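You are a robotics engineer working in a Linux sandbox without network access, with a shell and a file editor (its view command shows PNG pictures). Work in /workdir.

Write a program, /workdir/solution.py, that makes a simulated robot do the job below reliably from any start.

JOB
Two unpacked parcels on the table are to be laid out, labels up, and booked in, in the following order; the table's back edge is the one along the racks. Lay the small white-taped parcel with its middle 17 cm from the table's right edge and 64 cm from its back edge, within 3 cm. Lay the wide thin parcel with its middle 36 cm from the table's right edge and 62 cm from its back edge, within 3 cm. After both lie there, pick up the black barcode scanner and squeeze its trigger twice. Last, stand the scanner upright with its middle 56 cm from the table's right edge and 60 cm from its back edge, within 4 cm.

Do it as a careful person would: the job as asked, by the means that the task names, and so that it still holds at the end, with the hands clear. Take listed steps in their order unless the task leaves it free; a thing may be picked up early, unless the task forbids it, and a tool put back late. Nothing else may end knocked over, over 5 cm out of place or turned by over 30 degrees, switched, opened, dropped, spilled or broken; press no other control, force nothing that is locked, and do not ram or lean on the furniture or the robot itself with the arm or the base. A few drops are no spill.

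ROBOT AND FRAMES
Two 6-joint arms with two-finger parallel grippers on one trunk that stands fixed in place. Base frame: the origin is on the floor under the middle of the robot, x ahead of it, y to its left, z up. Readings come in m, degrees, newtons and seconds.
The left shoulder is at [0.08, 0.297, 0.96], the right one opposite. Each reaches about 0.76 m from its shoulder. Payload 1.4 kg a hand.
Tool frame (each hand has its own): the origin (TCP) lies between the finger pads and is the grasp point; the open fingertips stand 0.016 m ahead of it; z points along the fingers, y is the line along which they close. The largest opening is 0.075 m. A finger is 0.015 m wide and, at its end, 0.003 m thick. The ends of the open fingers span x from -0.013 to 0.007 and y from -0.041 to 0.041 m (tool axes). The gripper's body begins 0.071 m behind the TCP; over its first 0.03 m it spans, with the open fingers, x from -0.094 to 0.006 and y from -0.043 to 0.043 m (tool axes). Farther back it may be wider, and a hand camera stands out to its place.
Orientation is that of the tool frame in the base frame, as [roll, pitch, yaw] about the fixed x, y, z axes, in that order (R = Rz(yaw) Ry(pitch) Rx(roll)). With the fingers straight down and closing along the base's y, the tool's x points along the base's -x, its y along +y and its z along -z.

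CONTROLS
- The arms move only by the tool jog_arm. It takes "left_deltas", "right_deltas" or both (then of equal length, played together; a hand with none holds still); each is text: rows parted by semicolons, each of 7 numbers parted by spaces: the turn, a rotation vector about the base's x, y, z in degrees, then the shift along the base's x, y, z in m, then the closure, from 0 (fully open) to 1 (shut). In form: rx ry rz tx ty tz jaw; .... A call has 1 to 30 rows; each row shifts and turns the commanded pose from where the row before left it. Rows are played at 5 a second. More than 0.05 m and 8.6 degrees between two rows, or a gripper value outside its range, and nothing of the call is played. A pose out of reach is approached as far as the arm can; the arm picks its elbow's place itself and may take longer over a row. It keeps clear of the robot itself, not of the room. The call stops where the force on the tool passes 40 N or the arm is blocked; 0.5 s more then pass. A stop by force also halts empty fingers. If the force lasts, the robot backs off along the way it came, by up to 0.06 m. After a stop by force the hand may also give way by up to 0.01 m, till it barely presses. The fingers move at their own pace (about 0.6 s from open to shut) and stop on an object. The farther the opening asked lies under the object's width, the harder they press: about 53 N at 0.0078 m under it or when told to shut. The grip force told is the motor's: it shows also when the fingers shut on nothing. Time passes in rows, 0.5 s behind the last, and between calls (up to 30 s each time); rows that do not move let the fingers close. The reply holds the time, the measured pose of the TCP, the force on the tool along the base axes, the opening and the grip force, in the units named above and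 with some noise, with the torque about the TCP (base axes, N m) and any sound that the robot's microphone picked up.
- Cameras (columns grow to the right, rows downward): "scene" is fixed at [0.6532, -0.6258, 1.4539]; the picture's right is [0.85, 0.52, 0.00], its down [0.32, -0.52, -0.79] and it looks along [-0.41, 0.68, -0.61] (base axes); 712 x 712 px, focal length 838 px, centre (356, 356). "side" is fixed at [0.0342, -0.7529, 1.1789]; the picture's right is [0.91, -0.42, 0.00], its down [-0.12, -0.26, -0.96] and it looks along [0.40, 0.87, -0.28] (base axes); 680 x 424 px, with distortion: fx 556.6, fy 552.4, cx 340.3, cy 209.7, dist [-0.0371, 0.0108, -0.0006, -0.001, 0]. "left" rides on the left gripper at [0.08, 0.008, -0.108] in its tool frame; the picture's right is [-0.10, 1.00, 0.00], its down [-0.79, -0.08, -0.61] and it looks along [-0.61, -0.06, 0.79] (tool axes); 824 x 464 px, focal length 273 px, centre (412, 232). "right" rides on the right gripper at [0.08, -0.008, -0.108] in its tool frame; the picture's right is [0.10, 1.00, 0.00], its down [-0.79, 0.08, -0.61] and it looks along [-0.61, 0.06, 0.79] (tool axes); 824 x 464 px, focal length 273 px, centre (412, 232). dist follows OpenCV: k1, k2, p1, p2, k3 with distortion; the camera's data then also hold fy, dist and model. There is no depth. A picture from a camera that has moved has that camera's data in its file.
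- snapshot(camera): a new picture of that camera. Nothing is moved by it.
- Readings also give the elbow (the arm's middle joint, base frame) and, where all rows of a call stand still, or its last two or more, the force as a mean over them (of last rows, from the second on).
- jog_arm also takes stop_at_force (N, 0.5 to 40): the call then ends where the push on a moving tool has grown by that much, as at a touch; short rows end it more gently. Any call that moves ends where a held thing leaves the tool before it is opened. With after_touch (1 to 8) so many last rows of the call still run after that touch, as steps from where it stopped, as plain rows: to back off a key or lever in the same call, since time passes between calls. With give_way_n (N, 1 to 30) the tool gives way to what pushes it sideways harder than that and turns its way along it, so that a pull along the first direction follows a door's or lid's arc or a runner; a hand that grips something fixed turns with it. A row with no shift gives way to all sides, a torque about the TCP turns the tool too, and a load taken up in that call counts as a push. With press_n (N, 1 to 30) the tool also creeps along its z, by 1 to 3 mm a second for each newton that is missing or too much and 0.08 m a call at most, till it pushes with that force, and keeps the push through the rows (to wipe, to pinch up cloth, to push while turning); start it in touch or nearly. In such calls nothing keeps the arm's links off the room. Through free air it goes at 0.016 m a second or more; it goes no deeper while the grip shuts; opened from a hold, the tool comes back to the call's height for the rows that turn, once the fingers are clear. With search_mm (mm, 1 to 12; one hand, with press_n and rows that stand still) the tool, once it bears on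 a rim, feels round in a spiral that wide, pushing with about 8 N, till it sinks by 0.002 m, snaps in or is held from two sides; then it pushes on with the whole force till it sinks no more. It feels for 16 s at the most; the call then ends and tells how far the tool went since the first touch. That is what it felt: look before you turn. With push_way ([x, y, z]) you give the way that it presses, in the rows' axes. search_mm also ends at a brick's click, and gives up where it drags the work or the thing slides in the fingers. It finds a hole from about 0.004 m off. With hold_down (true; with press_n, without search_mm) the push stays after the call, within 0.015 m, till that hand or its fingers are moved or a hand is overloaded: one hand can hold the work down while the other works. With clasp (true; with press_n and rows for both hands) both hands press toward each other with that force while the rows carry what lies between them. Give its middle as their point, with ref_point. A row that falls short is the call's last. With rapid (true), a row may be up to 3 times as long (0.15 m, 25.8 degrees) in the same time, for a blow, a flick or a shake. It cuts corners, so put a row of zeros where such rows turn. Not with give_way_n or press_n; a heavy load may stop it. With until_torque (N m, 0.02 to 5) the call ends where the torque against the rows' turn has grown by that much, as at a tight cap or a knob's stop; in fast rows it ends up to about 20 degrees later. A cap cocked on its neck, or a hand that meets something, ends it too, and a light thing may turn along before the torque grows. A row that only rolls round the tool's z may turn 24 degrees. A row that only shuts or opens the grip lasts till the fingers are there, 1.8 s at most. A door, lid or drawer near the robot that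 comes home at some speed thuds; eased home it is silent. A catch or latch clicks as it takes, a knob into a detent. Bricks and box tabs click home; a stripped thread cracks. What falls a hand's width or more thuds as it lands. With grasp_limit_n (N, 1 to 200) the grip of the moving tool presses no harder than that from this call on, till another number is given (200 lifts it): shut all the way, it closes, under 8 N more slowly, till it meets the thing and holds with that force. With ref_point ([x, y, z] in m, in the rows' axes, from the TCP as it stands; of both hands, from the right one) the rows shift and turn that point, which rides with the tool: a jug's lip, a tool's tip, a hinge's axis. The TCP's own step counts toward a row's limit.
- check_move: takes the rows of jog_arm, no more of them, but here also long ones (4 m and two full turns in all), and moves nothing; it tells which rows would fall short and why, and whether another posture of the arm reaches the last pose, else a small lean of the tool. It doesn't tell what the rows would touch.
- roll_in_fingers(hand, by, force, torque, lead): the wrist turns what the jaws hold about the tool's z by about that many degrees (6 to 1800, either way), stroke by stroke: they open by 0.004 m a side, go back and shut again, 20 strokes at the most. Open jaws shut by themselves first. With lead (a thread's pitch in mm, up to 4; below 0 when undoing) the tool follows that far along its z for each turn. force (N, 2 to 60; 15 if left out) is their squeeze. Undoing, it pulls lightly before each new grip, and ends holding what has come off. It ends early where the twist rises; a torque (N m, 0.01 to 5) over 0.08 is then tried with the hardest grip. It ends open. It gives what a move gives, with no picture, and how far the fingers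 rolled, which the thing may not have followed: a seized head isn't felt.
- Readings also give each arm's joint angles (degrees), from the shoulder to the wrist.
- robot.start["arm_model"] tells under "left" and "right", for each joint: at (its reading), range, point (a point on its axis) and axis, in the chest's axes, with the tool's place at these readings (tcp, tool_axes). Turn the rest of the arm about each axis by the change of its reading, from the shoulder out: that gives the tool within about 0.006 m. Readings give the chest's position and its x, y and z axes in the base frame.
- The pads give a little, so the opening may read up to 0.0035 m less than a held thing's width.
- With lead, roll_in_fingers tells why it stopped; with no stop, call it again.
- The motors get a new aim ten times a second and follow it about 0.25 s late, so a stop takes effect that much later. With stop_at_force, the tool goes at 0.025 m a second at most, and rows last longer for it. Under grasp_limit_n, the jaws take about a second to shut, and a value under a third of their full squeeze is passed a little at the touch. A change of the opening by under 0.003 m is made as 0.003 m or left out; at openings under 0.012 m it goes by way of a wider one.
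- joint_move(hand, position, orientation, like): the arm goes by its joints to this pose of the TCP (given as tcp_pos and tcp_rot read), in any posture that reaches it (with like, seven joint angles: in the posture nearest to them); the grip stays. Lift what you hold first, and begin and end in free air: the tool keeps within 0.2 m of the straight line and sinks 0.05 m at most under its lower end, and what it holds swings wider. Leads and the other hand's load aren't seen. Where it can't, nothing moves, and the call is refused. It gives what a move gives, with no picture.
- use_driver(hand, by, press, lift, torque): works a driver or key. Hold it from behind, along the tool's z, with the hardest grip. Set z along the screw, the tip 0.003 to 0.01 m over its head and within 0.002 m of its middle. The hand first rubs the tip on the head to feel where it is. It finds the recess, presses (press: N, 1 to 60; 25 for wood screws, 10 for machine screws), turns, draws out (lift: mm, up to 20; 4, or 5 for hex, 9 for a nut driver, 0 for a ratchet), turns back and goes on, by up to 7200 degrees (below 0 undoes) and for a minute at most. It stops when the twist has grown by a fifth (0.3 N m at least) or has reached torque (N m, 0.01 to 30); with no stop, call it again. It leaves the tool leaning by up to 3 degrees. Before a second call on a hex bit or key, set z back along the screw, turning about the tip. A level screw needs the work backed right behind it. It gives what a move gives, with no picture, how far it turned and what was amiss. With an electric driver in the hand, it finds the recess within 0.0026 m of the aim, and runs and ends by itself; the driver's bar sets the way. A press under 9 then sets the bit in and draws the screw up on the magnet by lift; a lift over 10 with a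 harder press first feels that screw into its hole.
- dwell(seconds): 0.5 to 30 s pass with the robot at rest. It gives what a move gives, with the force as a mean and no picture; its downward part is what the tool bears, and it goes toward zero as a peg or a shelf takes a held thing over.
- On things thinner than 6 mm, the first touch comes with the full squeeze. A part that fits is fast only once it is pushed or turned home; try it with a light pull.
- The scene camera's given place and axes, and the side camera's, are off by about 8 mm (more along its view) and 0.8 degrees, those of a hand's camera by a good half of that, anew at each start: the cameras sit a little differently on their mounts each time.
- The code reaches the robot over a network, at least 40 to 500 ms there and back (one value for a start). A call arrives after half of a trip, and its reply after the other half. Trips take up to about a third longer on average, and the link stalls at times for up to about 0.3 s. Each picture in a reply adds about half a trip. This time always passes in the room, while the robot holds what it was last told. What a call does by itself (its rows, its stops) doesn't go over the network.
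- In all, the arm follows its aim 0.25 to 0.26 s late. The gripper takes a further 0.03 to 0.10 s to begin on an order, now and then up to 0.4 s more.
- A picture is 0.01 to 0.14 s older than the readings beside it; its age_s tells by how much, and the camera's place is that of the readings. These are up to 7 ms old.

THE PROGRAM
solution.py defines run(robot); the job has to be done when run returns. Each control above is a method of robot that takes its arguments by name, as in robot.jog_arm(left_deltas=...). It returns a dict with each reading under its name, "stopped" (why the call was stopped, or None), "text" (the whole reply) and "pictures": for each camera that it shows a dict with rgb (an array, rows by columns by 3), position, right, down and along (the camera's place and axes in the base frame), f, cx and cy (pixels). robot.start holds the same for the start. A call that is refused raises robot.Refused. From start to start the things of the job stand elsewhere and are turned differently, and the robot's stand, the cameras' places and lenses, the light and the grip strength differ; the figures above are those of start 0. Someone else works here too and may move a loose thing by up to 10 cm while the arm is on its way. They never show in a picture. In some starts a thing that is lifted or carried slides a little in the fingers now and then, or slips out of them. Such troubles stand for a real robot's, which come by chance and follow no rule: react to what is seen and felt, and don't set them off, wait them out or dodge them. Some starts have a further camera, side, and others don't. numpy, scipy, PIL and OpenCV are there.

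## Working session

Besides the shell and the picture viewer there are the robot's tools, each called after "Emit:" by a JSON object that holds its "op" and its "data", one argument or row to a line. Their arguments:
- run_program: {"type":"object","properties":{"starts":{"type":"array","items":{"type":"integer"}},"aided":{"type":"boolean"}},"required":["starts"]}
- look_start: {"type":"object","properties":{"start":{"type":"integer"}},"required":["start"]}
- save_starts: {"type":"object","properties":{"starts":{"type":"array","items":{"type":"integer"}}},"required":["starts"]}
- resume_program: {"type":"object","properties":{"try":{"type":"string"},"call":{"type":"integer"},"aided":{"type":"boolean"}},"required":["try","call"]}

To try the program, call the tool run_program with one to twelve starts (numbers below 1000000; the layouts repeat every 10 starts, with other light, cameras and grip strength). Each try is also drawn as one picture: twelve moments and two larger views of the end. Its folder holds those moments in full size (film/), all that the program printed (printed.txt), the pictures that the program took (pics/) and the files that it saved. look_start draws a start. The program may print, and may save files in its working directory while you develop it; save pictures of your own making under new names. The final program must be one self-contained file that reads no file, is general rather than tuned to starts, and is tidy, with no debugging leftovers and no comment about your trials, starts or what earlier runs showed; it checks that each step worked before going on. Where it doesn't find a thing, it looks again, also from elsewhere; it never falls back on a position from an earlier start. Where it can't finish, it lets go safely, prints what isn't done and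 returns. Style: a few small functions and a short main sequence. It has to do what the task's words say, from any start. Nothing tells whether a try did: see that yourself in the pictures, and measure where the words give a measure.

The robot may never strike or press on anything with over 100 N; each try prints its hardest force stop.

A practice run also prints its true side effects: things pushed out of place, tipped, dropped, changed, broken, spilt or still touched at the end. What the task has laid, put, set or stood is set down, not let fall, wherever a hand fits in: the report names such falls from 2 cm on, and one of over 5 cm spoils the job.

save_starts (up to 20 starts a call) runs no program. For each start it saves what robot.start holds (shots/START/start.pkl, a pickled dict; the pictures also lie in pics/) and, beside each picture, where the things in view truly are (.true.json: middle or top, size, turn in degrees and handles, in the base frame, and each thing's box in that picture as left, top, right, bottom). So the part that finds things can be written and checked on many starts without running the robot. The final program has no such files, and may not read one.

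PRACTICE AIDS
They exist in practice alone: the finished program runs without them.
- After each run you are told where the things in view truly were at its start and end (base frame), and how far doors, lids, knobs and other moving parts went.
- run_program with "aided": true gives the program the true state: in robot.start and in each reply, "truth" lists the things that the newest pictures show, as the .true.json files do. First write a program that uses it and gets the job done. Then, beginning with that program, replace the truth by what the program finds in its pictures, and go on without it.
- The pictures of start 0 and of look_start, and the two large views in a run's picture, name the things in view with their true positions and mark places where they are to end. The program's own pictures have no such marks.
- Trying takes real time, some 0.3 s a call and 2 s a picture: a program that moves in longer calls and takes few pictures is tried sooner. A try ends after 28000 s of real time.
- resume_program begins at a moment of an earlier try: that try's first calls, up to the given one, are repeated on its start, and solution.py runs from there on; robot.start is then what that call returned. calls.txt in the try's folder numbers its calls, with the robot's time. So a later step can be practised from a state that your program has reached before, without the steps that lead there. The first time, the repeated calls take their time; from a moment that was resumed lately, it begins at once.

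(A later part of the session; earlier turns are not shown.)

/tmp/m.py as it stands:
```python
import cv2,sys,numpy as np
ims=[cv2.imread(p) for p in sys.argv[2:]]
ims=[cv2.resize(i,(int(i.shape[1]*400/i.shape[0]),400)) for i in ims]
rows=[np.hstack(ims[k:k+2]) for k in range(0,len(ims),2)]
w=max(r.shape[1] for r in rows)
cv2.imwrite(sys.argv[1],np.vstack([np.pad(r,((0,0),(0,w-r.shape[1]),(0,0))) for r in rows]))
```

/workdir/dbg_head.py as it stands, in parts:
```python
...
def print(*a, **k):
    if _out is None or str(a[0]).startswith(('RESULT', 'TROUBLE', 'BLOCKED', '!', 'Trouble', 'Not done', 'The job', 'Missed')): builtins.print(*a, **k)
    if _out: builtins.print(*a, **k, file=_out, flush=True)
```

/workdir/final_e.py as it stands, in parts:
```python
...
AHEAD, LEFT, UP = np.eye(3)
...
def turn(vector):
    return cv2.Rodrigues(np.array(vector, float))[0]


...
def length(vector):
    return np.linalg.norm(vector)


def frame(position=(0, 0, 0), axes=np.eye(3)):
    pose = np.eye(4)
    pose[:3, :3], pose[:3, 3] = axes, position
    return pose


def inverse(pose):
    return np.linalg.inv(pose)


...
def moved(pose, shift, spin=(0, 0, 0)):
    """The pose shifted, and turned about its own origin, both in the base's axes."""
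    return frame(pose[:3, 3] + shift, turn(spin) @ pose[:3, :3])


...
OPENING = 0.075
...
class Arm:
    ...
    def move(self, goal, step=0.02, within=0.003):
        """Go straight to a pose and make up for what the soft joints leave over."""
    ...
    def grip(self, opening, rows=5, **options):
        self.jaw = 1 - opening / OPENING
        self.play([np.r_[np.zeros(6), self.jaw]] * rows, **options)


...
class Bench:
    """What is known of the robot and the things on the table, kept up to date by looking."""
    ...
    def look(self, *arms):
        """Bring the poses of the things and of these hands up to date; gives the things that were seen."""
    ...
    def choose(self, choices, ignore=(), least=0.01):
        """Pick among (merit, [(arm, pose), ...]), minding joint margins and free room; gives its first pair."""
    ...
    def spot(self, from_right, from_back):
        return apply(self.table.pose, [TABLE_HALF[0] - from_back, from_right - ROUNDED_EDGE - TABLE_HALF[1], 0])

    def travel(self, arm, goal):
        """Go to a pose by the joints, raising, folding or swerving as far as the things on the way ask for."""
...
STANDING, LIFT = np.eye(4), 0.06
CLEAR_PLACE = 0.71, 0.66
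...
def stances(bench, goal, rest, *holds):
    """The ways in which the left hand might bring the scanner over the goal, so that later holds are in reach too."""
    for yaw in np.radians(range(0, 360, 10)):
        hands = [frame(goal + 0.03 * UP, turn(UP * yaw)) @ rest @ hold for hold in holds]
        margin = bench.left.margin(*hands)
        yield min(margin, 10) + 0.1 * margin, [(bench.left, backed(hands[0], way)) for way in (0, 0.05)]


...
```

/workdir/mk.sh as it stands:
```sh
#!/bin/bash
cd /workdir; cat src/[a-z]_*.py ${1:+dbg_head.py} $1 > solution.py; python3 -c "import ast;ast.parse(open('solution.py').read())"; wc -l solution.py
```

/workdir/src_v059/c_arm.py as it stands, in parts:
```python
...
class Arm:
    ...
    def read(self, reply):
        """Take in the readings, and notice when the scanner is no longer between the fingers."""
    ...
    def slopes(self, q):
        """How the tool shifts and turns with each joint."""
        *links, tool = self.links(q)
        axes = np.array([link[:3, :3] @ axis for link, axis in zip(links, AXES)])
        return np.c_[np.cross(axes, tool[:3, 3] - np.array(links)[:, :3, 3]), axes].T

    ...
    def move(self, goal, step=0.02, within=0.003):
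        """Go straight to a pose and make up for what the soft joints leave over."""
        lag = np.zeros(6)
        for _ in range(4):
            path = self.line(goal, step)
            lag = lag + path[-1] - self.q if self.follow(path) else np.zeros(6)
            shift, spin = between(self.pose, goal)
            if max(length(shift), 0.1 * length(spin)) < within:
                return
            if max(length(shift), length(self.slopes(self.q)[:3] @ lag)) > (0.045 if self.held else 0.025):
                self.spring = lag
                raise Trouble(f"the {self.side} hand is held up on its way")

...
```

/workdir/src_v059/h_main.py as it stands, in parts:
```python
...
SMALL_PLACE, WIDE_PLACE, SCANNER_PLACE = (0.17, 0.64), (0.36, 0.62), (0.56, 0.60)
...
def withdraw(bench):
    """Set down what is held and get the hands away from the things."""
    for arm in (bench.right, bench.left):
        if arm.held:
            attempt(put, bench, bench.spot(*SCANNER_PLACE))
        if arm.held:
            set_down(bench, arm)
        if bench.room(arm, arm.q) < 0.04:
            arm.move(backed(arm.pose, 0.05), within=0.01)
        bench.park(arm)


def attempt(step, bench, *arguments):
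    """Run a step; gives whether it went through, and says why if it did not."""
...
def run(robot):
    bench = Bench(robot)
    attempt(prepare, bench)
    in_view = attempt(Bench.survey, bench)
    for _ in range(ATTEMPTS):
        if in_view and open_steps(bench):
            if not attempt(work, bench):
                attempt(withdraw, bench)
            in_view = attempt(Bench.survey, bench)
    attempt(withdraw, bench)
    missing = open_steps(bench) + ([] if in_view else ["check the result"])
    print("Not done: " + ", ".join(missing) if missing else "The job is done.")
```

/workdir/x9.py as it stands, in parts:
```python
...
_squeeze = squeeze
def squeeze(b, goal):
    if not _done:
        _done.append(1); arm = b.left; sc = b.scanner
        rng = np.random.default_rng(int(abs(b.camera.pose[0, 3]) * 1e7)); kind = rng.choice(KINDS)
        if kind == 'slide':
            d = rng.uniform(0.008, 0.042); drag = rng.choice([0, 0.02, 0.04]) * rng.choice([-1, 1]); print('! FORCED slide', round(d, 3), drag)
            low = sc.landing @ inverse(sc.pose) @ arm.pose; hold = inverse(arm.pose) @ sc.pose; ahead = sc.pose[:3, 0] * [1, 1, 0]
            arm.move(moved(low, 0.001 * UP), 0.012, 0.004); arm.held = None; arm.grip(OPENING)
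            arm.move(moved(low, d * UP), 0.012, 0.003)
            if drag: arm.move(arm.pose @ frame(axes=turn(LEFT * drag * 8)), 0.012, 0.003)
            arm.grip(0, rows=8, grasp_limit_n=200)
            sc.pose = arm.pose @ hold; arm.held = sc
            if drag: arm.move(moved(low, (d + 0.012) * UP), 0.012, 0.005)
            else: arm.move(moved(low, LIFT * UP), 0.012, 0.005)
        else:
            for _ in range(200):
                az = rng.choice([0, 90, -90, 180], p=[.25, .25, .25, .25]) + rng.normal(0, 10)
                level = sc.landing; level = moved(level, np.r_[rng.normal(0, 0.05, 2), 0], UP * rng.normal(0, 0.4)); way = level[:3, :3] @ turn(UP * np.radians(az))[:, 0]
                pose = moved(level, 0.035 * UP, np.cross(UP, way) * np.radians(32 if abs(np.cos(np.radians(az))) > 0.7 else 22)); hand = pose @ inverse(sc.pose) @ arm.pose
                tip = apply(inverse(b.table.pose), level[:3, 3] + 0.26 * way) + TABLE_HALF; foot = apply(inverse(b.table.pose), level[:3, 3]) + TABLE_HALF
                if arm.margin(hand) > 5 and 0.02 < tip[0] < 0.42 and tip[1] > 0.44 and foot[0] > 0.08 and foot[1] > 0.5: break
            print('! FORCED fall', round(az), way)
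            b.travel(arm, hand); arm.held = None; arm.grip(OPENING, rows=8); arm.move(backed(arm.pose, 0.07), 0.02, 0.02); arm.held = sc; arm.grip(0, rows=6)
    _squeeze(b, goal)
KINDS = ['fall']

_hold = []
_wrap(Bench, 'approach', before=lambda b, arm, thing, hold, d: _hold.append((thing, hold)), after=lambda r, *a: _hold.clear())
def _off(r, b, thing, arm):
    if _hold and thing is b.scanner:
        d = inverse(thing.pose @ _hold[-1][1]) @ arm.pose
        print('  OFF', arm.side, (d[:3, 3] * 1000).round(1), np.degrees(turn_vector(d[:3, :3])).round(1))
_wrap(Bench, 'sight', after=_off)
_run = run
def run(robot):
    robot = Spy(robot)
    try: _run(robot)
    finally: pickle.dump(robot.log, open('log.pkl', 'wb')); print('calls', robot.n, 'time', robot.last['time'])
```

View /workdir/view/p7035.png

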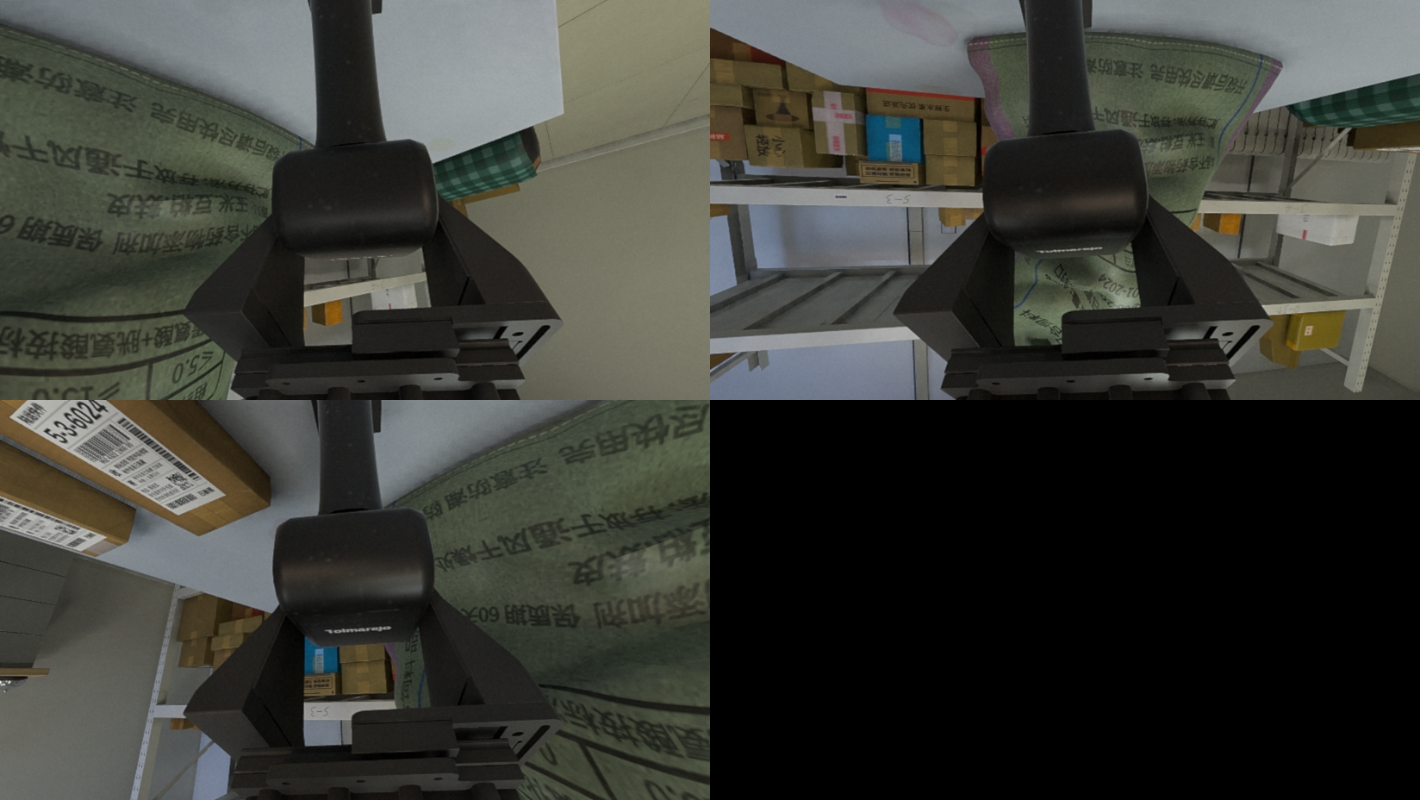

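View /workdir/view/p72.png

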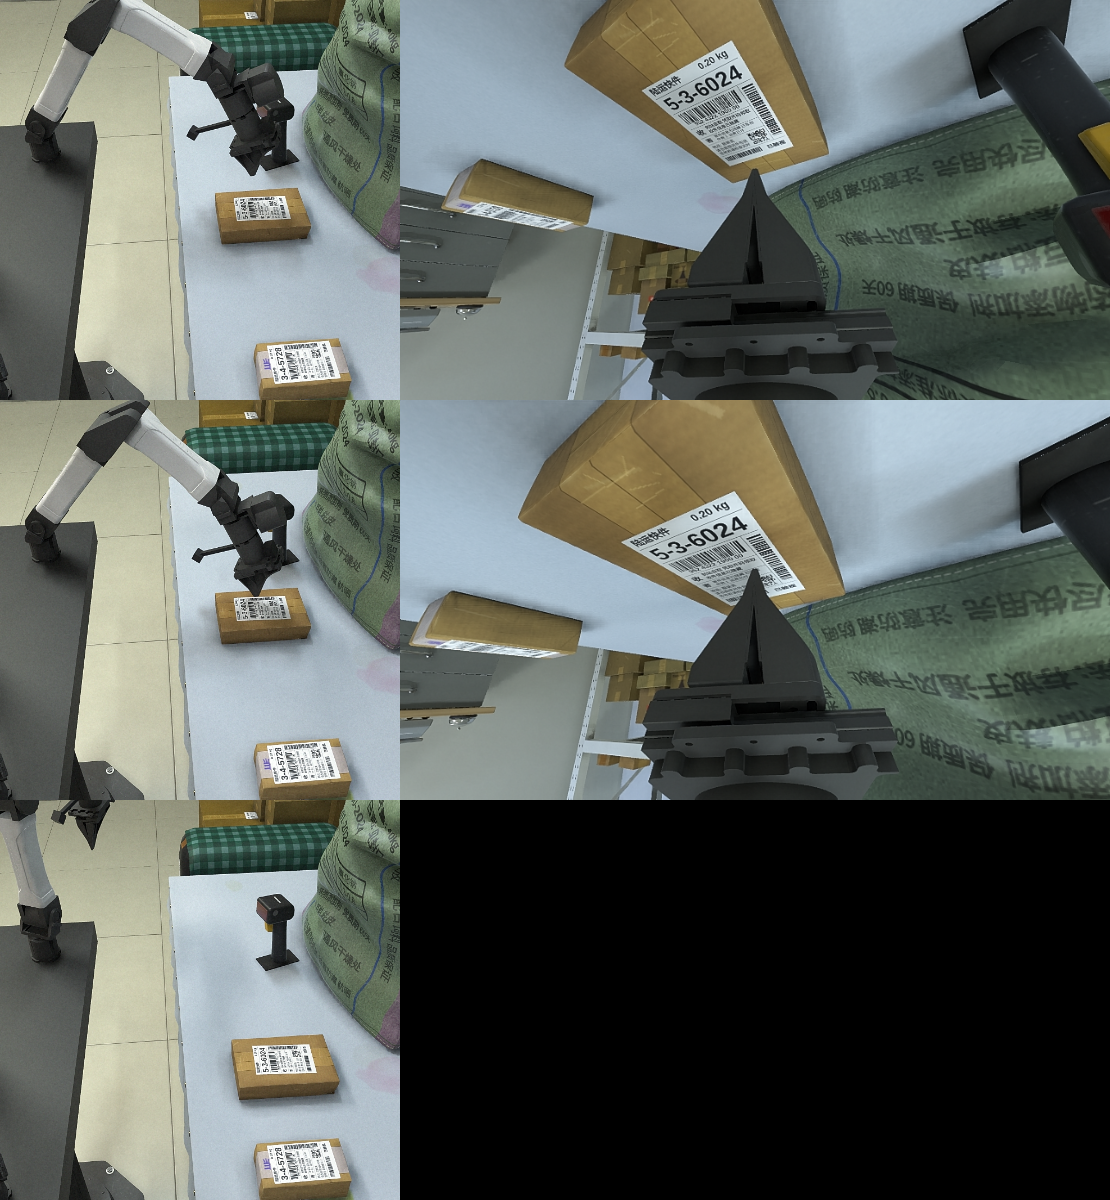

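```bash
cd /workdir; python3 - <<'E'
def sub(f, a, b):
    s = open(f).read(); assert s.count(a) == 1, (f, a, s.count(a)); open(f, 'w').write(s.replace(a, b))
sub('src/c_arm.py', '''            if max(length(shift), length(self.slopes(self.q)[:3] @ lag)) > (0.045 if self.held else 0.025):
                self.spring = lag
''', '''            if length(shift) > (0.045 if self.held else 0.025):
                self.spring = lag  # the next move takes this back first
''')
f = 'src/h_main.py'
sub(f, '''        if arm.held:
            attempt(put, bench, bench.spot(*SCANNER_PLACE))
''', '''        for place in (SCANNER_PLACE, CLEAR_PLACE):
            if arm.held:
                attempt(put, bench, bench.spot(*place))
''')
sub(f, '''                attempt(withdraw, bench)
            in_view = attempt(Bench.survey, bench)
''', '''                attempt(withdraw, bench)
            in_view = not bench.left.held and attempt(Bench.survey, bench)
''')
E
sed -i "s/^KINDS = .*/KINDS = ['none']/; s/^    if not _done:/    if not _done and KINDS != ['none']:/" x9.py; ./mk.sh x9.py
```

```text
1289 solution.py
```

Emit:
{"op": "run_program", "data": {
  "starts": [7035,7035,7035,7035,7035,94,94,87,87,73,73,75],
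  "aided": true
}}

```text
start 7035: the program ran to its end; ended at 394 s after 201 calls; force stops 0; side effects: none; picture: runs/061_start7035/film.png
truly, at the start (base frame, m): slim white-taped parcel middle [0.456, -0.145, 0.777], turned 0.0 degrees; sorting table middle [0.774, 0.17, 0.375], turned -90.0 degrees; thin flat parcel middle [0.556, 0.11, 0.772], turned 0.0 degrees; barcode scanner middle [0.518, 0.32, 0.846], turned -171.0 degrees; barcode scanner trigger middle [0.513, 0.353, 0.875], turned to -0.0 degrees (shut 0.0, open 12.0)
truly, at the end (base frame, m): slim white-taped parcel middle [0.553, -0.298, 0.777], turned -2.0 degrees; sorting table middle [0.774, 0.17, 0.375], turned -90.0 degrees; thin flat parcel middle [0.563, -0.102, 0.772], turned -1.0 degrees; barcode scanner middle [0.575, 0.1, 0.846], turned 70.0 degrees; barcode scanner trigger middle [0.607, 0.088, 0.875], turned to -0.0 degrees (shut 0.0, open 12.0)
truly, parts that move: barcode scanner trigger turns from 0 (shut) to 12 (open) degrees: -0 at the start, -0 to 12 on the way, -0 at the end
! approach broke off small 70.4
The job is done.

start 94: the program ran to its end; ended at 336 s after 186 calls; force stops 0; side effects: none; picture: runs/061_start94/film.png
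truly, at the start (base frame, m): slim white-taped parcel middle [0.342, 0.032, 0.777], turned 0.0 degrees; sorting table middle [0.674, 0.22, 0.375], turned -90.0 degrees; thin flat parcel middle [0.45, 0.159, 0.772], turned 0.0 degrees; barcode scanner middle [0.494, 0.279, 0.846], turned 95.0 degrees; barcode scanner trigger middle [0.527, 0.282, 0.875], turned to -0.0 degrees (shut 0.0, open 12.0)
truly, at the end (base frame, m): slim white-taped parcel middle [0.449, -0.246, 0.777], turned 0.0 degrees; sorting table middle [0.674, 0.22, 0.375], turned -90.0 degrees; thin flat parcel middle [0.468, -0.045, 0.772], turned 0.0 degrees; barcode scanner middle [0.481, 0.148, 0.846], turned 71.0 degrees; barcode scanner trigger middle [0.512, 0.137, 0.875], turned to -0.0 degrees (shut 0.0, open 12.0)
truly, parts that move: barcode scanner trigger turns from 0 (shut) to 12 (open) degrees: -0 at the start, -0 to 12 on the way, -0 at the end
BLOCKED right None ['right hand out of reach, approached as far as the arm can: row 2 (row 2: joint 4 at its end (1 is at the shoulder); short by 0.005 m and 0.0 degrees)']
The job is done.

start 87: the program ran to its end; ended at 386 s after 178 calls; force stops 0; side effects: none; picture: runs/061_start87/film.png
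truly, at the start (base frame, m): slim white-taped parcel middle [0.472, 0.011, 0.777], turned 0.0 degrees; sorting table middle [0.724, 0.22, 0.375], turned -90.0 degrees; thin flat parcel middle [0.544, 0.16, 0.772], turned 0.0 degrees; barcode scanner middle [0.504, 0.288, 0.846], turned 86.0 degrees; barcode scanner trigger middle [0.537, 0.285, 0.875], turned to -0.0 degrees (shut 0.0, open 12.0)
truly, at the end (base frame, m): slim white-taped parcel middle [0.504, -0.248, 0.777], turned -2.0 degrees; sorting table middle [0.724, 0.22, 0.375], turned -90.0 degrees; thin flat parcel middle [0.516, -0.056, 0.772], turned 0.0 degrees; barcode scanner middle [0.533, 0.139, 0.846], turned 70.0 degrees; barcode scanner trigger middle [0.564, 0.128, 0.875], turned to -0.0 degrees (shut 0.0, open 12.0)
truly, parts that move: barcode scanner trigger turns from 0 (shut) to 12 (open) degrees: -0 at the start, -0 to 12 on the way, -0 at the end
The job is done.

start 73: the program ran to its end; ended at 368 s after 209 calls; force stops 0; side effects: none; picture: runs/061_start73/film.png
truly, at the start (base frame, m): slim white-taped parcel middle [0.548, -0.072, 0.777], turned 0.0 degrees; sorting table middle [0.774, 0.22, 0.375], turned -90.0 degrees; thin flat parcel middle [0.46, 0.068, 0.772], turned 0.0 degrees; barcode scanner middle [0.555, 0.222, 0.846], turned -177.0 degrees; barcode scanner trigger middle [0.554, 0.255, 0.875], turned to -0.0 degrees (shut 0.0, open 12.0)
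truly, at the end (base frame, m): slim white-taped parcel middle [0.551, -0.247, 0.777], turned 1.0 degrees; sorting table middle [0.774, 0.22, 0.375], turned -90.0 degrees; thin flat parcel middle [0.562, -0.061, 0.772], turned -2.0 degrees; barcode scanner middle [0.581, 0.14, 0.846], turned 69.0 degrees; barcode scanner trigger middle [0.613, 0.129, 0.875], turned to -0.0 degrees (shut 0.0, open 12.0)
truly, parts that move: barcode scanner trigger turns from 0 (shut) to 12 (open) degrees: -0 at the start, -0 to 12 on the way, -0 at the end
! approach broke off small 68.8
The job is done.

start 75: the program ran to its end; ended at 347 s after 181 calls; force stops 0; side effects: none; picture: runs/061_start75/film.png
truly, at the start (base frame, m): slim white-taped parcel middle [0.456, -0.145, 0.777], turned 0.0 degrees; sorting table middle [0.774, 0.17, 0.375], turned -90.0 degrees; thin flat parcel middle [0.556, 0.11, 0.772], turned 0.0 degrees; barcode scanner middle [0.518, 0.32, 0.846], turned -171.0 degrees; barcode scanner trigger middle [0.513, 0.353, 0.875], turned to -0.0 degrees (shut 0.0, open 12.0)
truly, at the end (base frame, m): slim white-taped parcel middle [0.545, -0.283, 0.777], turned -1.0 degrees; sorting table middle [0.774, 0.17, 0.375], turned -90.0 degrees; thin flat parcel middle [0.559, -0.11, 0.772], turned -1.0 degrees; barcode scanner middle [0.581, 0.095, 0.846], turned 69.0 degrees; barcode scanner trigger middle [0.612, 0.084, 0.875], turned to -0.0 degrees (shut 0.0, open 12.0)
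truly, parts that move: barcode scanner trigger turns from 0 (shut) to 12 (open) degrees: -0 at the start, -0 to 12 on the way, -0 at the end
The job is done.
```

```bash
cd /workdir; python3 - <<'E'
s = open('x9.py').read()
s = s.replace("KINDS = ['none']\n_", "KINDS = ['none']\n_", 1)
s = s.replace("    _squeeze(b, goal)\n", '''    _squeeze(b, goal)
    if not _late:
        _late.append(1); arm = b.left; sc = b.scanner; rng = np.random.default_rng(int(abs(b.camera.pose[0, 3]) * 1e7))
        ang = rng.uniform(14, 28) * rng.choice([1, 1, 1, -1]); d = rng.uniform(0, 0.015)
        _, pose = b.choose(stances(b, b.spot(0.6, 0.68), STANDING, inverse(sc.pose) @ arm.pose)); b.travel(arm, pose); b.look(arm)
        low = sc.landing @ inverse(sc.pose) @ arm.pose; hold = inverse(arm.pose) @ sc.pose
        arm.move(moved(low, 0.001 * UP), 0.012, 0.004); arm.held = None; arm.grip(OPENING)
        new = moved(low, d * UP) @ frame(axes=turn(LEFT * np.radians(ang)))
        print('! FORCED swing', round(d, 3), round(ang), 'tilt', np.degrees(np.arccos([-low[2, 2], -new[2, 2]])).round())
        arm.move(new, 0.012, 0.003); arm.grip(0, rows=8, grasp_limit_n=200)
        sc.pose = arm.pose @ hold; arm.held = sc
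        arm.move(moved(low, (d + LIFT) * UP), 0.012, 0.01)
_late = []
''')
open('x10.py', 'w').write(s)
E
grep -n "KINDS" x10.py; ./mk.sh x10.py
```

```text
38:    if not _done and KINDS != ['none']:
40:        rng = np.random.default_rng(int(abs(b.camera.pose[0, 3]) * 1e7)); kind = rng.choice(KINDS)
73:KINDS = ['none']
1301 solution.py
```

Emit:
{"op": "run_program", "data": {
  "starts": [2,3,5,12,13,15,25,1,7,8],
  "aided": true
}}

```text
start 2: the program ran to its end; ended at 421 s after 238 calls; force stops 0; side effects: none; picture: runs/062_start2/film.png
truly, at the start (base frame, m): slim white-taped parcel middle [0.485, -0.134, 0.777], turned 0.0 degrees; sorting table middle [0.774, 0.22, 0.375], turned -90.0 degrees; thin flat parcel middle [0.551, 0.136, 0.772], turned 0.0 degrees; barcode scanner middle [0.634, 0.361, 0.846], turned -72.0 degrees; barcode scanner trigger middle [0.602, 0.35, 0.875], turned to -0.0 degrees (shut 0.0, open 12.0)
truly, at the end (base frame, m): slim white-taped parcel middle [0.551, -0.25, 0.777], turned 0.0 degrees; sorting table middle [0.774, 0.22, 0.375], turned -90.0 degrees; thin flat parcel middle [0.559, -0.063, 0.772], turned -2.0 degrees; barcode scanner middle [0.581, 0.142, 0.846], turned -110.0 degrees; barcode scanner trigger middle [0.55, 0.154, 0.875], turned to -0.0 degrees (shut 0.0, open 12.0)
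truly, parts that move: barcode scanner trigger turns from 0 (shut) to 12 (open) degrees: -0 at the start, -0 to 12 on the way, -0 at the end
! FORCED swing 0.011 18 tilt [38. 20.]
Trouble: the left hand cannot put the scanner on its place
Trouble: the left hand cannot put the scanner on its place
The job is done.

start 3: the program ran to its end; ended at 423 s after 223 calls; force stops 0; side effects: none; picture: runs/062_start3/film.png
truly, at the start (base frame, m): slim white-taped parcel middle [0.548, -0.072, 0.777], turned 0.0 degrees; sorting table middle [0.774, 0.22, 0.375], turned -90.0 degrees; thin flat parcel middle [0.46, 0.068, 0.772], turned 0.0 degrees; barcode scanner middle [0.555, 0.222, 0.846], turned -178.0 degrees; barcode scanner trigger middle [0.554, 0.255, 0.875], turned to -0.0 degrees (shut 0.0, open 12.0)
truly, at the end (base frame, m): slim white-taped parcel middle [0.543, -0.251, 0.777], turned -1.0 degrees; sorting table middle [0.774, 0.22, 0.375], turned -90.0 degrees; thin flat parcel middle [0.562, -0.059, 0.772], turned 1.0 degrees; barcode scanner middle [0.58, 0.14, 0.846], turned 70.0 degrees; barcode scanner trigger middle [0.612, 0.128, 0.875], turned to -0.0 degrees (shut 0.0, open 12.0)
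truly, parts that move: barcode scanner trigger turns from 0 (shut) to 12 (open) degrees: -0 at the start, -0 to 12 on the way, -0 at the end
! FORCED swing 0.011 -16 tilt [38. 54.]
The job is done.

start 5: the program ran to its end; ended at 488 s after 210 calls; force stops 0; side effects: none; picture: runs/062_start5/film.png
truly, at the start (base frame, m): slim white-taped parcel middle [0.456, -0.145, 0.777], turned 0.0 degrees; sorting table middle [0.774, 0.17, 0.375], turned -90.0 degrees; thin flat parcel middle [0.556, 0.11, 0.772], turned 0.0 degrees; barcode scanner middle [0.518, 0.32, 0.846], turned -171.0 degrees; barcode scanner trigger middle [0.513, 0.353, 0.875], turned to -0.0 degrees (shut 0.0, open 12.0)
truly, at the end (base frame, m): slim white-taped parcel middle [0.544, -0.282, 0.777], turned 0.0 degrees; sorting table middle [0.774, 0.17, 0.375], turned -90.0 degrees; thin flat parcel middle [0.564, -0.092, 0.772], turned 2.0 degrees; barcode scanner middle [0.578, 0.096, 0.846], turned 70.0 degrees; barcode scanner trigger middle [0.609, 0.084, 0.875], turned to -0.0 degrees (shut 0.0, open 12.0)
truly, parts that move: barcode scanner trigger turns from 0 (shut) to 12 (open) degrees: -0 at the start, -0 to 12 on the way, -0 at the end
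! FORCED swing 0.014 -25 tilt [38. 62.]
The job is done.

start 12: the program ran to its end; ended at 424 s after 246 calls; force stops 0; side effects: none; picture: runs/062_start12/film.png
truly, at the start (base frame, m): slim white-taped parcel middle [0.485, -0.134, 0.777], turned 0.0 degrees; sorting table middle [0.774, 0.22, 0.375], turned -90.0 degrees; thin flat parcel middle [0.551, 0.136, 0.772], turned 0.0 degrees; barcode scanner middle [0.634, 0.361, 0.846], turned -72.0 degrees; barcode scanner trigger middle [0.602, 0.35, 0.875], turned to -0.0 degrees (shut 0.0, open 12.0)
truly, at the end (base frame, m): slim white-taped parcel middle [0.545, -0.249, 0.777], turned 0.0 degrees; sorting table middle [0.774, 0.22, 0.375], turned -90.0 degrees; thin flat parcel middle [0.559, -0.062, 0.772], turned -2.0 degrees; barcode scanner middle [0.584, 0.143, 0.846], turned -109.0 degrees; barcode scanner trigger middle [0.552, 0.154, 0.875], turned to -0.0 degrees (shut 0.0, open 12.0)
truly, parts that move: barcode scanner trigger turns from 0 (shut) to 12 (open) degrees: -0 at the start, -0 to 12 on the way, -0 at the end
! approach broke off small 69.1
! FORCED swing 0.014 18 tilt [39. 21.]
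Trouble: the left hand cannot put the scanner on its place
Trouble: the left hand cannot put the scanner on its place
The job is done.

start 13: the program ran to its end; ended at 456 s after 271 calls; force stops 0; side effects: none; picture: runs/062_start13/film.png
truly, at the start (base frame, m): slim white-taped parcel middle [0.548, -0.072, 0.777], turned 0.0 degrees; sorting table middle [0.774, 0.22, 0.375], turned -90.0 degrees; thin flat parcel middle [0.46, 0.068, 0.772], turned 0.0 degrees; barcode scanner middle [0.555, 0.222, 0.846], turned -177.0 degrees; barcode scanner trigger middle [0.554, 0.255, 0.875], turned to -0.0 degrees (shut 0.0, open 12.0)
truly, at the end (base frame, m): slim white-taped parcel middle [0.548, -0.245, 0.777], turned -2.0 degrees; sorting table middle [0.774, 0.22, 0.375], turned -90.0 degrees; thin flat parcel middle [0.558, -0.052, 0.772], turned 0.0 degrees; barcode scanner middle [0.583, 0.143, 0.846], turned 70.0 degrees; barcode scanner trigger middle [0.615, 0.132, 0.875], turned to -0.0 degrees (shut 0.0, open 12.0)
truly, parts that move: barcode scanner trigger turns from 0 (shut) to 12 (open) degrees: -0 at the start, -0 to 12 on the way, -0 at the end
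! FORCED swing 0.003 16 tilt [39. 23.]
Trouble: the left hand cannot put the scanner on its place
Trouble: the left hand cannot put the scanner on its place
The job is done.

start 15: the program ran to its end; ended at 460 s after 258 calls; force stops 0; side effects: none; picture: runs/062_start15/film.png
truly, at the start (base frame, m): slim white-taped parcel middle [0.456, -0.145, 0.777], turned 0.0 degrees; sorting table middle [0.774, 0.17, 0.375], turned -90.0 degrees; thin flat parcel middle [0.556, 0.11, 0.772], turned 0.0 degrees; barcode scanner middle [0.518, 0.32, 0.846], turned -171.0 degrees; barcode scanner trigger middle [0.513, 0.353, 0.875], turned to -0.0 degrees (shut 0.0, open 12.0)
truly, at the end (base frame, m): slim white-taped parcel middle [0.539, -0.283, 0.777], turned -1.0 degrees; sorting table middle [0.774, 0.17, 0.375], turned -90.0 degrees; thin flat parcel middle [0.561, -0.1, 0.772], turned 2.0 degrees; barcode scanner middle [0.579, 0.092, 0.846], turned 70.0 degrees; barcode scanner trigger middle [0.611, 0.081, 0.875], turned to -0.0 degrees (shut 0.0, open 12.0)
truly, parts that move: barcode scanner trigger turns from 0 (shut) to 12 (open) degrees: -0 at the start, -0 to 12 on the way, -0 at the end
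! FORCED swing 0.013 20 tilt [37. 17.]
Trouble: the left hand cannot put the scanner on its place
Trouble: the left hand cannot put the scanner on its place
The job is done.

start 25: the program ran to its end; ended at 493 s after 256 calls; force stops 0; side effects: none; picture: runs/062_start25/film.png
truly, at the start (base frame, m): slim white-taped parcel middle [0.456, -0.145, 0.777], turned 0.0 degrees; sorting table middle [0.774, 0.17, 0.375], turned -90.0 degrees; thin flat parcel middle [0.556, 0.11, 0.772], turned 0.0 degrees; barcode scanner middle [0.518, 0.32, 0.846], turned -171.0 degrees; barcode scanner trigger middle [0.513, 0.353, 0.875], turned to -0.0 degrees (shut 0.0, open 12.0)
truly, at the end (base frame, m): slim white-taped parcel middle [0.544, -0.284, 0.777], turned -1.0 degrees; sorting table middle [0.774, 0.17, 0.375], turned -90.0 degrees; thin flat parcel middle [0.564, -0.105, 0.772], turned -1.0 degrees; barcode scanner middle [0.581, 0.095, 0.846], turned 70.0 degrees; barcode scanner trigger middle [0.612, 0.084, 0.875], turned to -0.0 degrees (shut 0.0, open 12.0)
truly, parts that move: barcode scanner trigger turns from 0 (shut) to 12 (open) degrees: -0 at the start, -0 to 12 on the way, -0 at the end
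! FORCED swing 0.004 22 tilt [38. 16.]
Trouble: the left hand cannot put the scanner on its place
Trouble: the left hand cannot put the scanner on its place
The job is done.

start 1: the program ran to its end; ended at 341 s after 169 calls; force stops 0; side effects: none; picture: runs/062_start1/film.png
truly, at the start (base frame, m): slim white-taped parcel middle [0.403, -0.161, 0.777], turned 0.0 degrees; sorting table middle [0.724, 0.22, 0.375], turned -90.0 degrees; thin flat parcel middle [0.432, 0.045, 0.772], turned 0.0 degrees; barcode scanner middle [0.452, 0.193, 0.846], turned -173.0 degrees; barcode scanner trigger middle [0.448, 0.226, 0.875], turned to -0.0 degrees (shut 0.0, open 12.0)
truly, at the end (base frame, m): slim white-taped parcel middle [0.495, -0.246, 0.777], turned -1.0 degrees; sorting table middle [0.724, 0.22, 0.375], turned -90.0 degrees; thin flat parcel middle [0.52, -0.064, 0.772], turned -1.0 degrees; barcode scanner middle [0.533, 0.143, 0.846], turned -130.0 degrees; barcode scanner trigger middle [0.507, 0.165, 0.875], turned to -0.0 degrees (shut 0.0, open 12.0)
truly, parts that move: barcode scanner trigger turns from 0 (shut) to 12 (open) degrees: -0 at the start, -0 to 12 on the way, -0 at the end
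! FORCED swing 0.01 -16 tilt [40. 55.]
The job is done.

start 7: the program ran to its end; ended at 454 s after 236 calls; force stops 0; side effects: none; picture: runs/062_start7/film.png
truly, at the start (base frame, m): slim white-taped parcel middle [0.472, 0.011, 0.777], turned 0.0 degrees; sorting table middle [0.724, 0.22, 0.375], turned -90.0 degrees; thin flat parcel middle [0.544, 0.16, 0.772], turned 0.0 degrees; barcode scanner middle [0.504, 0.288, 0.846], turned 86.0 degrees; barcode scanner trigger middle [0.537, 0.285, 0.875], turned to -0.0 degrees (shut 0.0, open 12.0)
truly, at the end (base frame, m): slim white-taped parcel middle [0.501, -0.249, 0.777], turned -1.0 degrees; sorting table middle [0.724, 0.22, 0.375], turned -90.0 degrees; thin flat parcel middle [0.517, -0.051, 0.772], turned 3.0 degrees; barcode scanner middle [0.529, 0.144, 0.846], turned 70.0 degrees; barcode scanner trigger middle [0.561, 0.133, 0.875], turned to -0.0 degrees (shut 0.0, open 12.0)
truly, parts that move: barcode scanner trigger turns from 0 (shut) to 12 (open) degrees: -0 at the start, -0 to 12 on the way, -0 at the end
! FORCED swing 0.011 20 tilt [38. 18.]
Trouble: the left hand cannot put the scanner on its place
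Trouble: the left hand cannot put the scanner on its place
The job is done.

start 8: the program ran to its end; ended at 423 s after 218 calls; force stops 0; side effects: none; picture: runs/062_start8/film.png
truly, at the start (base frame, m): slim white-taped parcel middle [0.506, -0.173, 0.777], turned 0.0 degrees; sorting table middle [0.724, 0.17, 0.375], turned -90.0 degrees; thin flat parcel middle [0.43, 0.091, 0.772], turned 0.0 degrees; barcode scanner middle [0.385, 0.253, 0.846], turned 48.0 degrees; barcode scanner trigger middle [0.41, 0.231, 0.875], turned to -0.0 degrees (shut 0.0, open 12.0)
truly, at the end (base frame, m): slim white-taped parcel middle [0.501, -0.299, 0.777], turned 0.0 degrees; sorting table middle [0.724, 0.17, 0.375], turned -90.0 degrees; thin flat parcel middle [0.517, -0.1, 0.772], turned 2.0 degrees; barcode scanner middle [0.532, 0.094, 0.846], turned 70.0 degrees; barcode scanner trigger middle [0.563, 0.082, 0.875], turned to -0.0 degrees (shut 0.0, open 12.0)
truly, parts that move: barcode scanner trigger turns from 0 (shut) to 12 (open) degrees: -0 at the start, -0 to 12 on the way, -0 at the end
! FORCED swing 0.007 24 tilt [38. 14.]
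Trouble: the left hand cannot put the scanner on its place
Trouble: the left hand cannot put the scanner on its place
The job is done.
```

```bash
cd /workdir; grep -B3 -A3 BLOCKED runs/061_start94/full.txt | cut -c1-200; grep -l BLOCKED runs/0[3-6]*/full.txt | wc -l; ls runs/0[3-6]*/full.txt | wc -l; python3 /tmp/m.py view/f73.png $(ls runs/058_start73/pics/*.png | sort -t/ -k4 -n | tail -3)
```

```text
BLOCKED right None ['right hand out of reach, approached as far as the arm can: row 2 (row 2: joint 4 at its end (1 is at the shoulder); short by 0.005 m and 0.0 degrees)']
SURVEY True wide [11  2] -0.8 | small [8 3] -0.9 | scanner [12  1] -0.3 | table [12  1] -0.6
   look ['wide ', 'small', 'scann'] ['[ 0.8 -1.  -1.3 -3.6 -0.3 -1.3][-12   0 -11] e3/0.2'] wide [11  2] -1.2 | small [9 3] -0.7 | scanner [12  0] -0.1 | table [12  1] -0.6
   look ['wide ', 'small', 'scann'] ['[ 0.8 -0.7 -1.2 -3.9 -0.4 -1.4][-13   0 -10] e2/0.3'] wide [11  2] -1.4 | small [9 2] -0.5 | scanner [12  0] -0.1 | table [12  1] -0.6
5
37
```

View /workdir/view/f73.png

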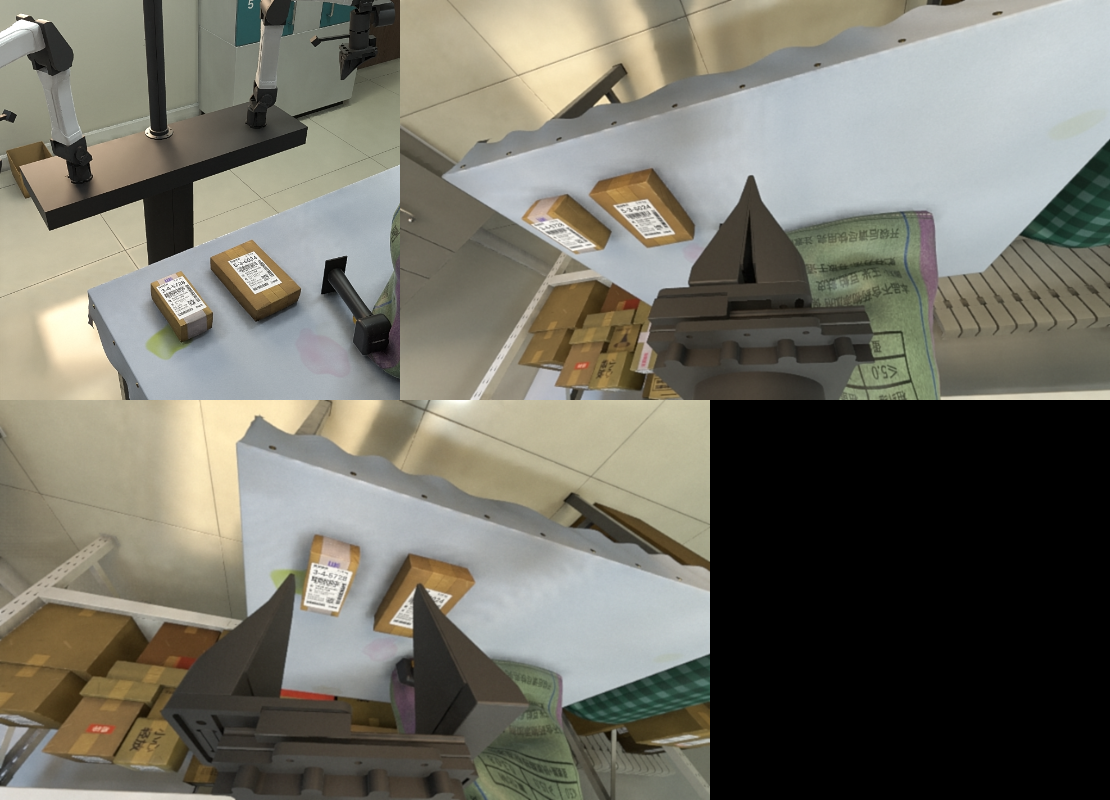

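```bash
cd /workdir; ./mk.sh; awk 'length>120' solution.py; grep -n "open(\|pickle\|truth\|print(" solution.py; python3 - <<'E'
import ast, re
src = open('/workdir/solution.py').read(); t = ast.parse(src)
names = [n.name for n in ast.walk(t) if isinstance(n, (ast.FunctionDef, ast.ClassDef))]
names += [x.id for n in t.body if isinstance(n, ast.Assign) for tg in n.targets for x in ast.walk(tg) if isinstance(x, ast.Name)]
print('unused:', [n for n in names if len(re.findall(r'\b' + n + r'\b', src)) < 2])
print('longest:', sorted([(n.end_lineno - n.lineno + 1, n.name) for n in ast.walk(t) if isinstance(n, ast.FunctionDef)])[-6:])
E
cp solution.py final_f.py; cp -r src src_v063
```

```text
1171 solution.py
1072:    print("Squeezed the trigger." if hit else "Missed the trigger.")
1155:        print("Trouble:", trouble)
1171:    print("Not done: " + ", ".join(missing) if missing else "The job is done.")
unused: ['run']
longest: [(20, 'next_leg'), (20, 'recognise'), (22, 'squeeze'), (23, 'slide'), (24, 'fit'), (27, 'edges')]
```

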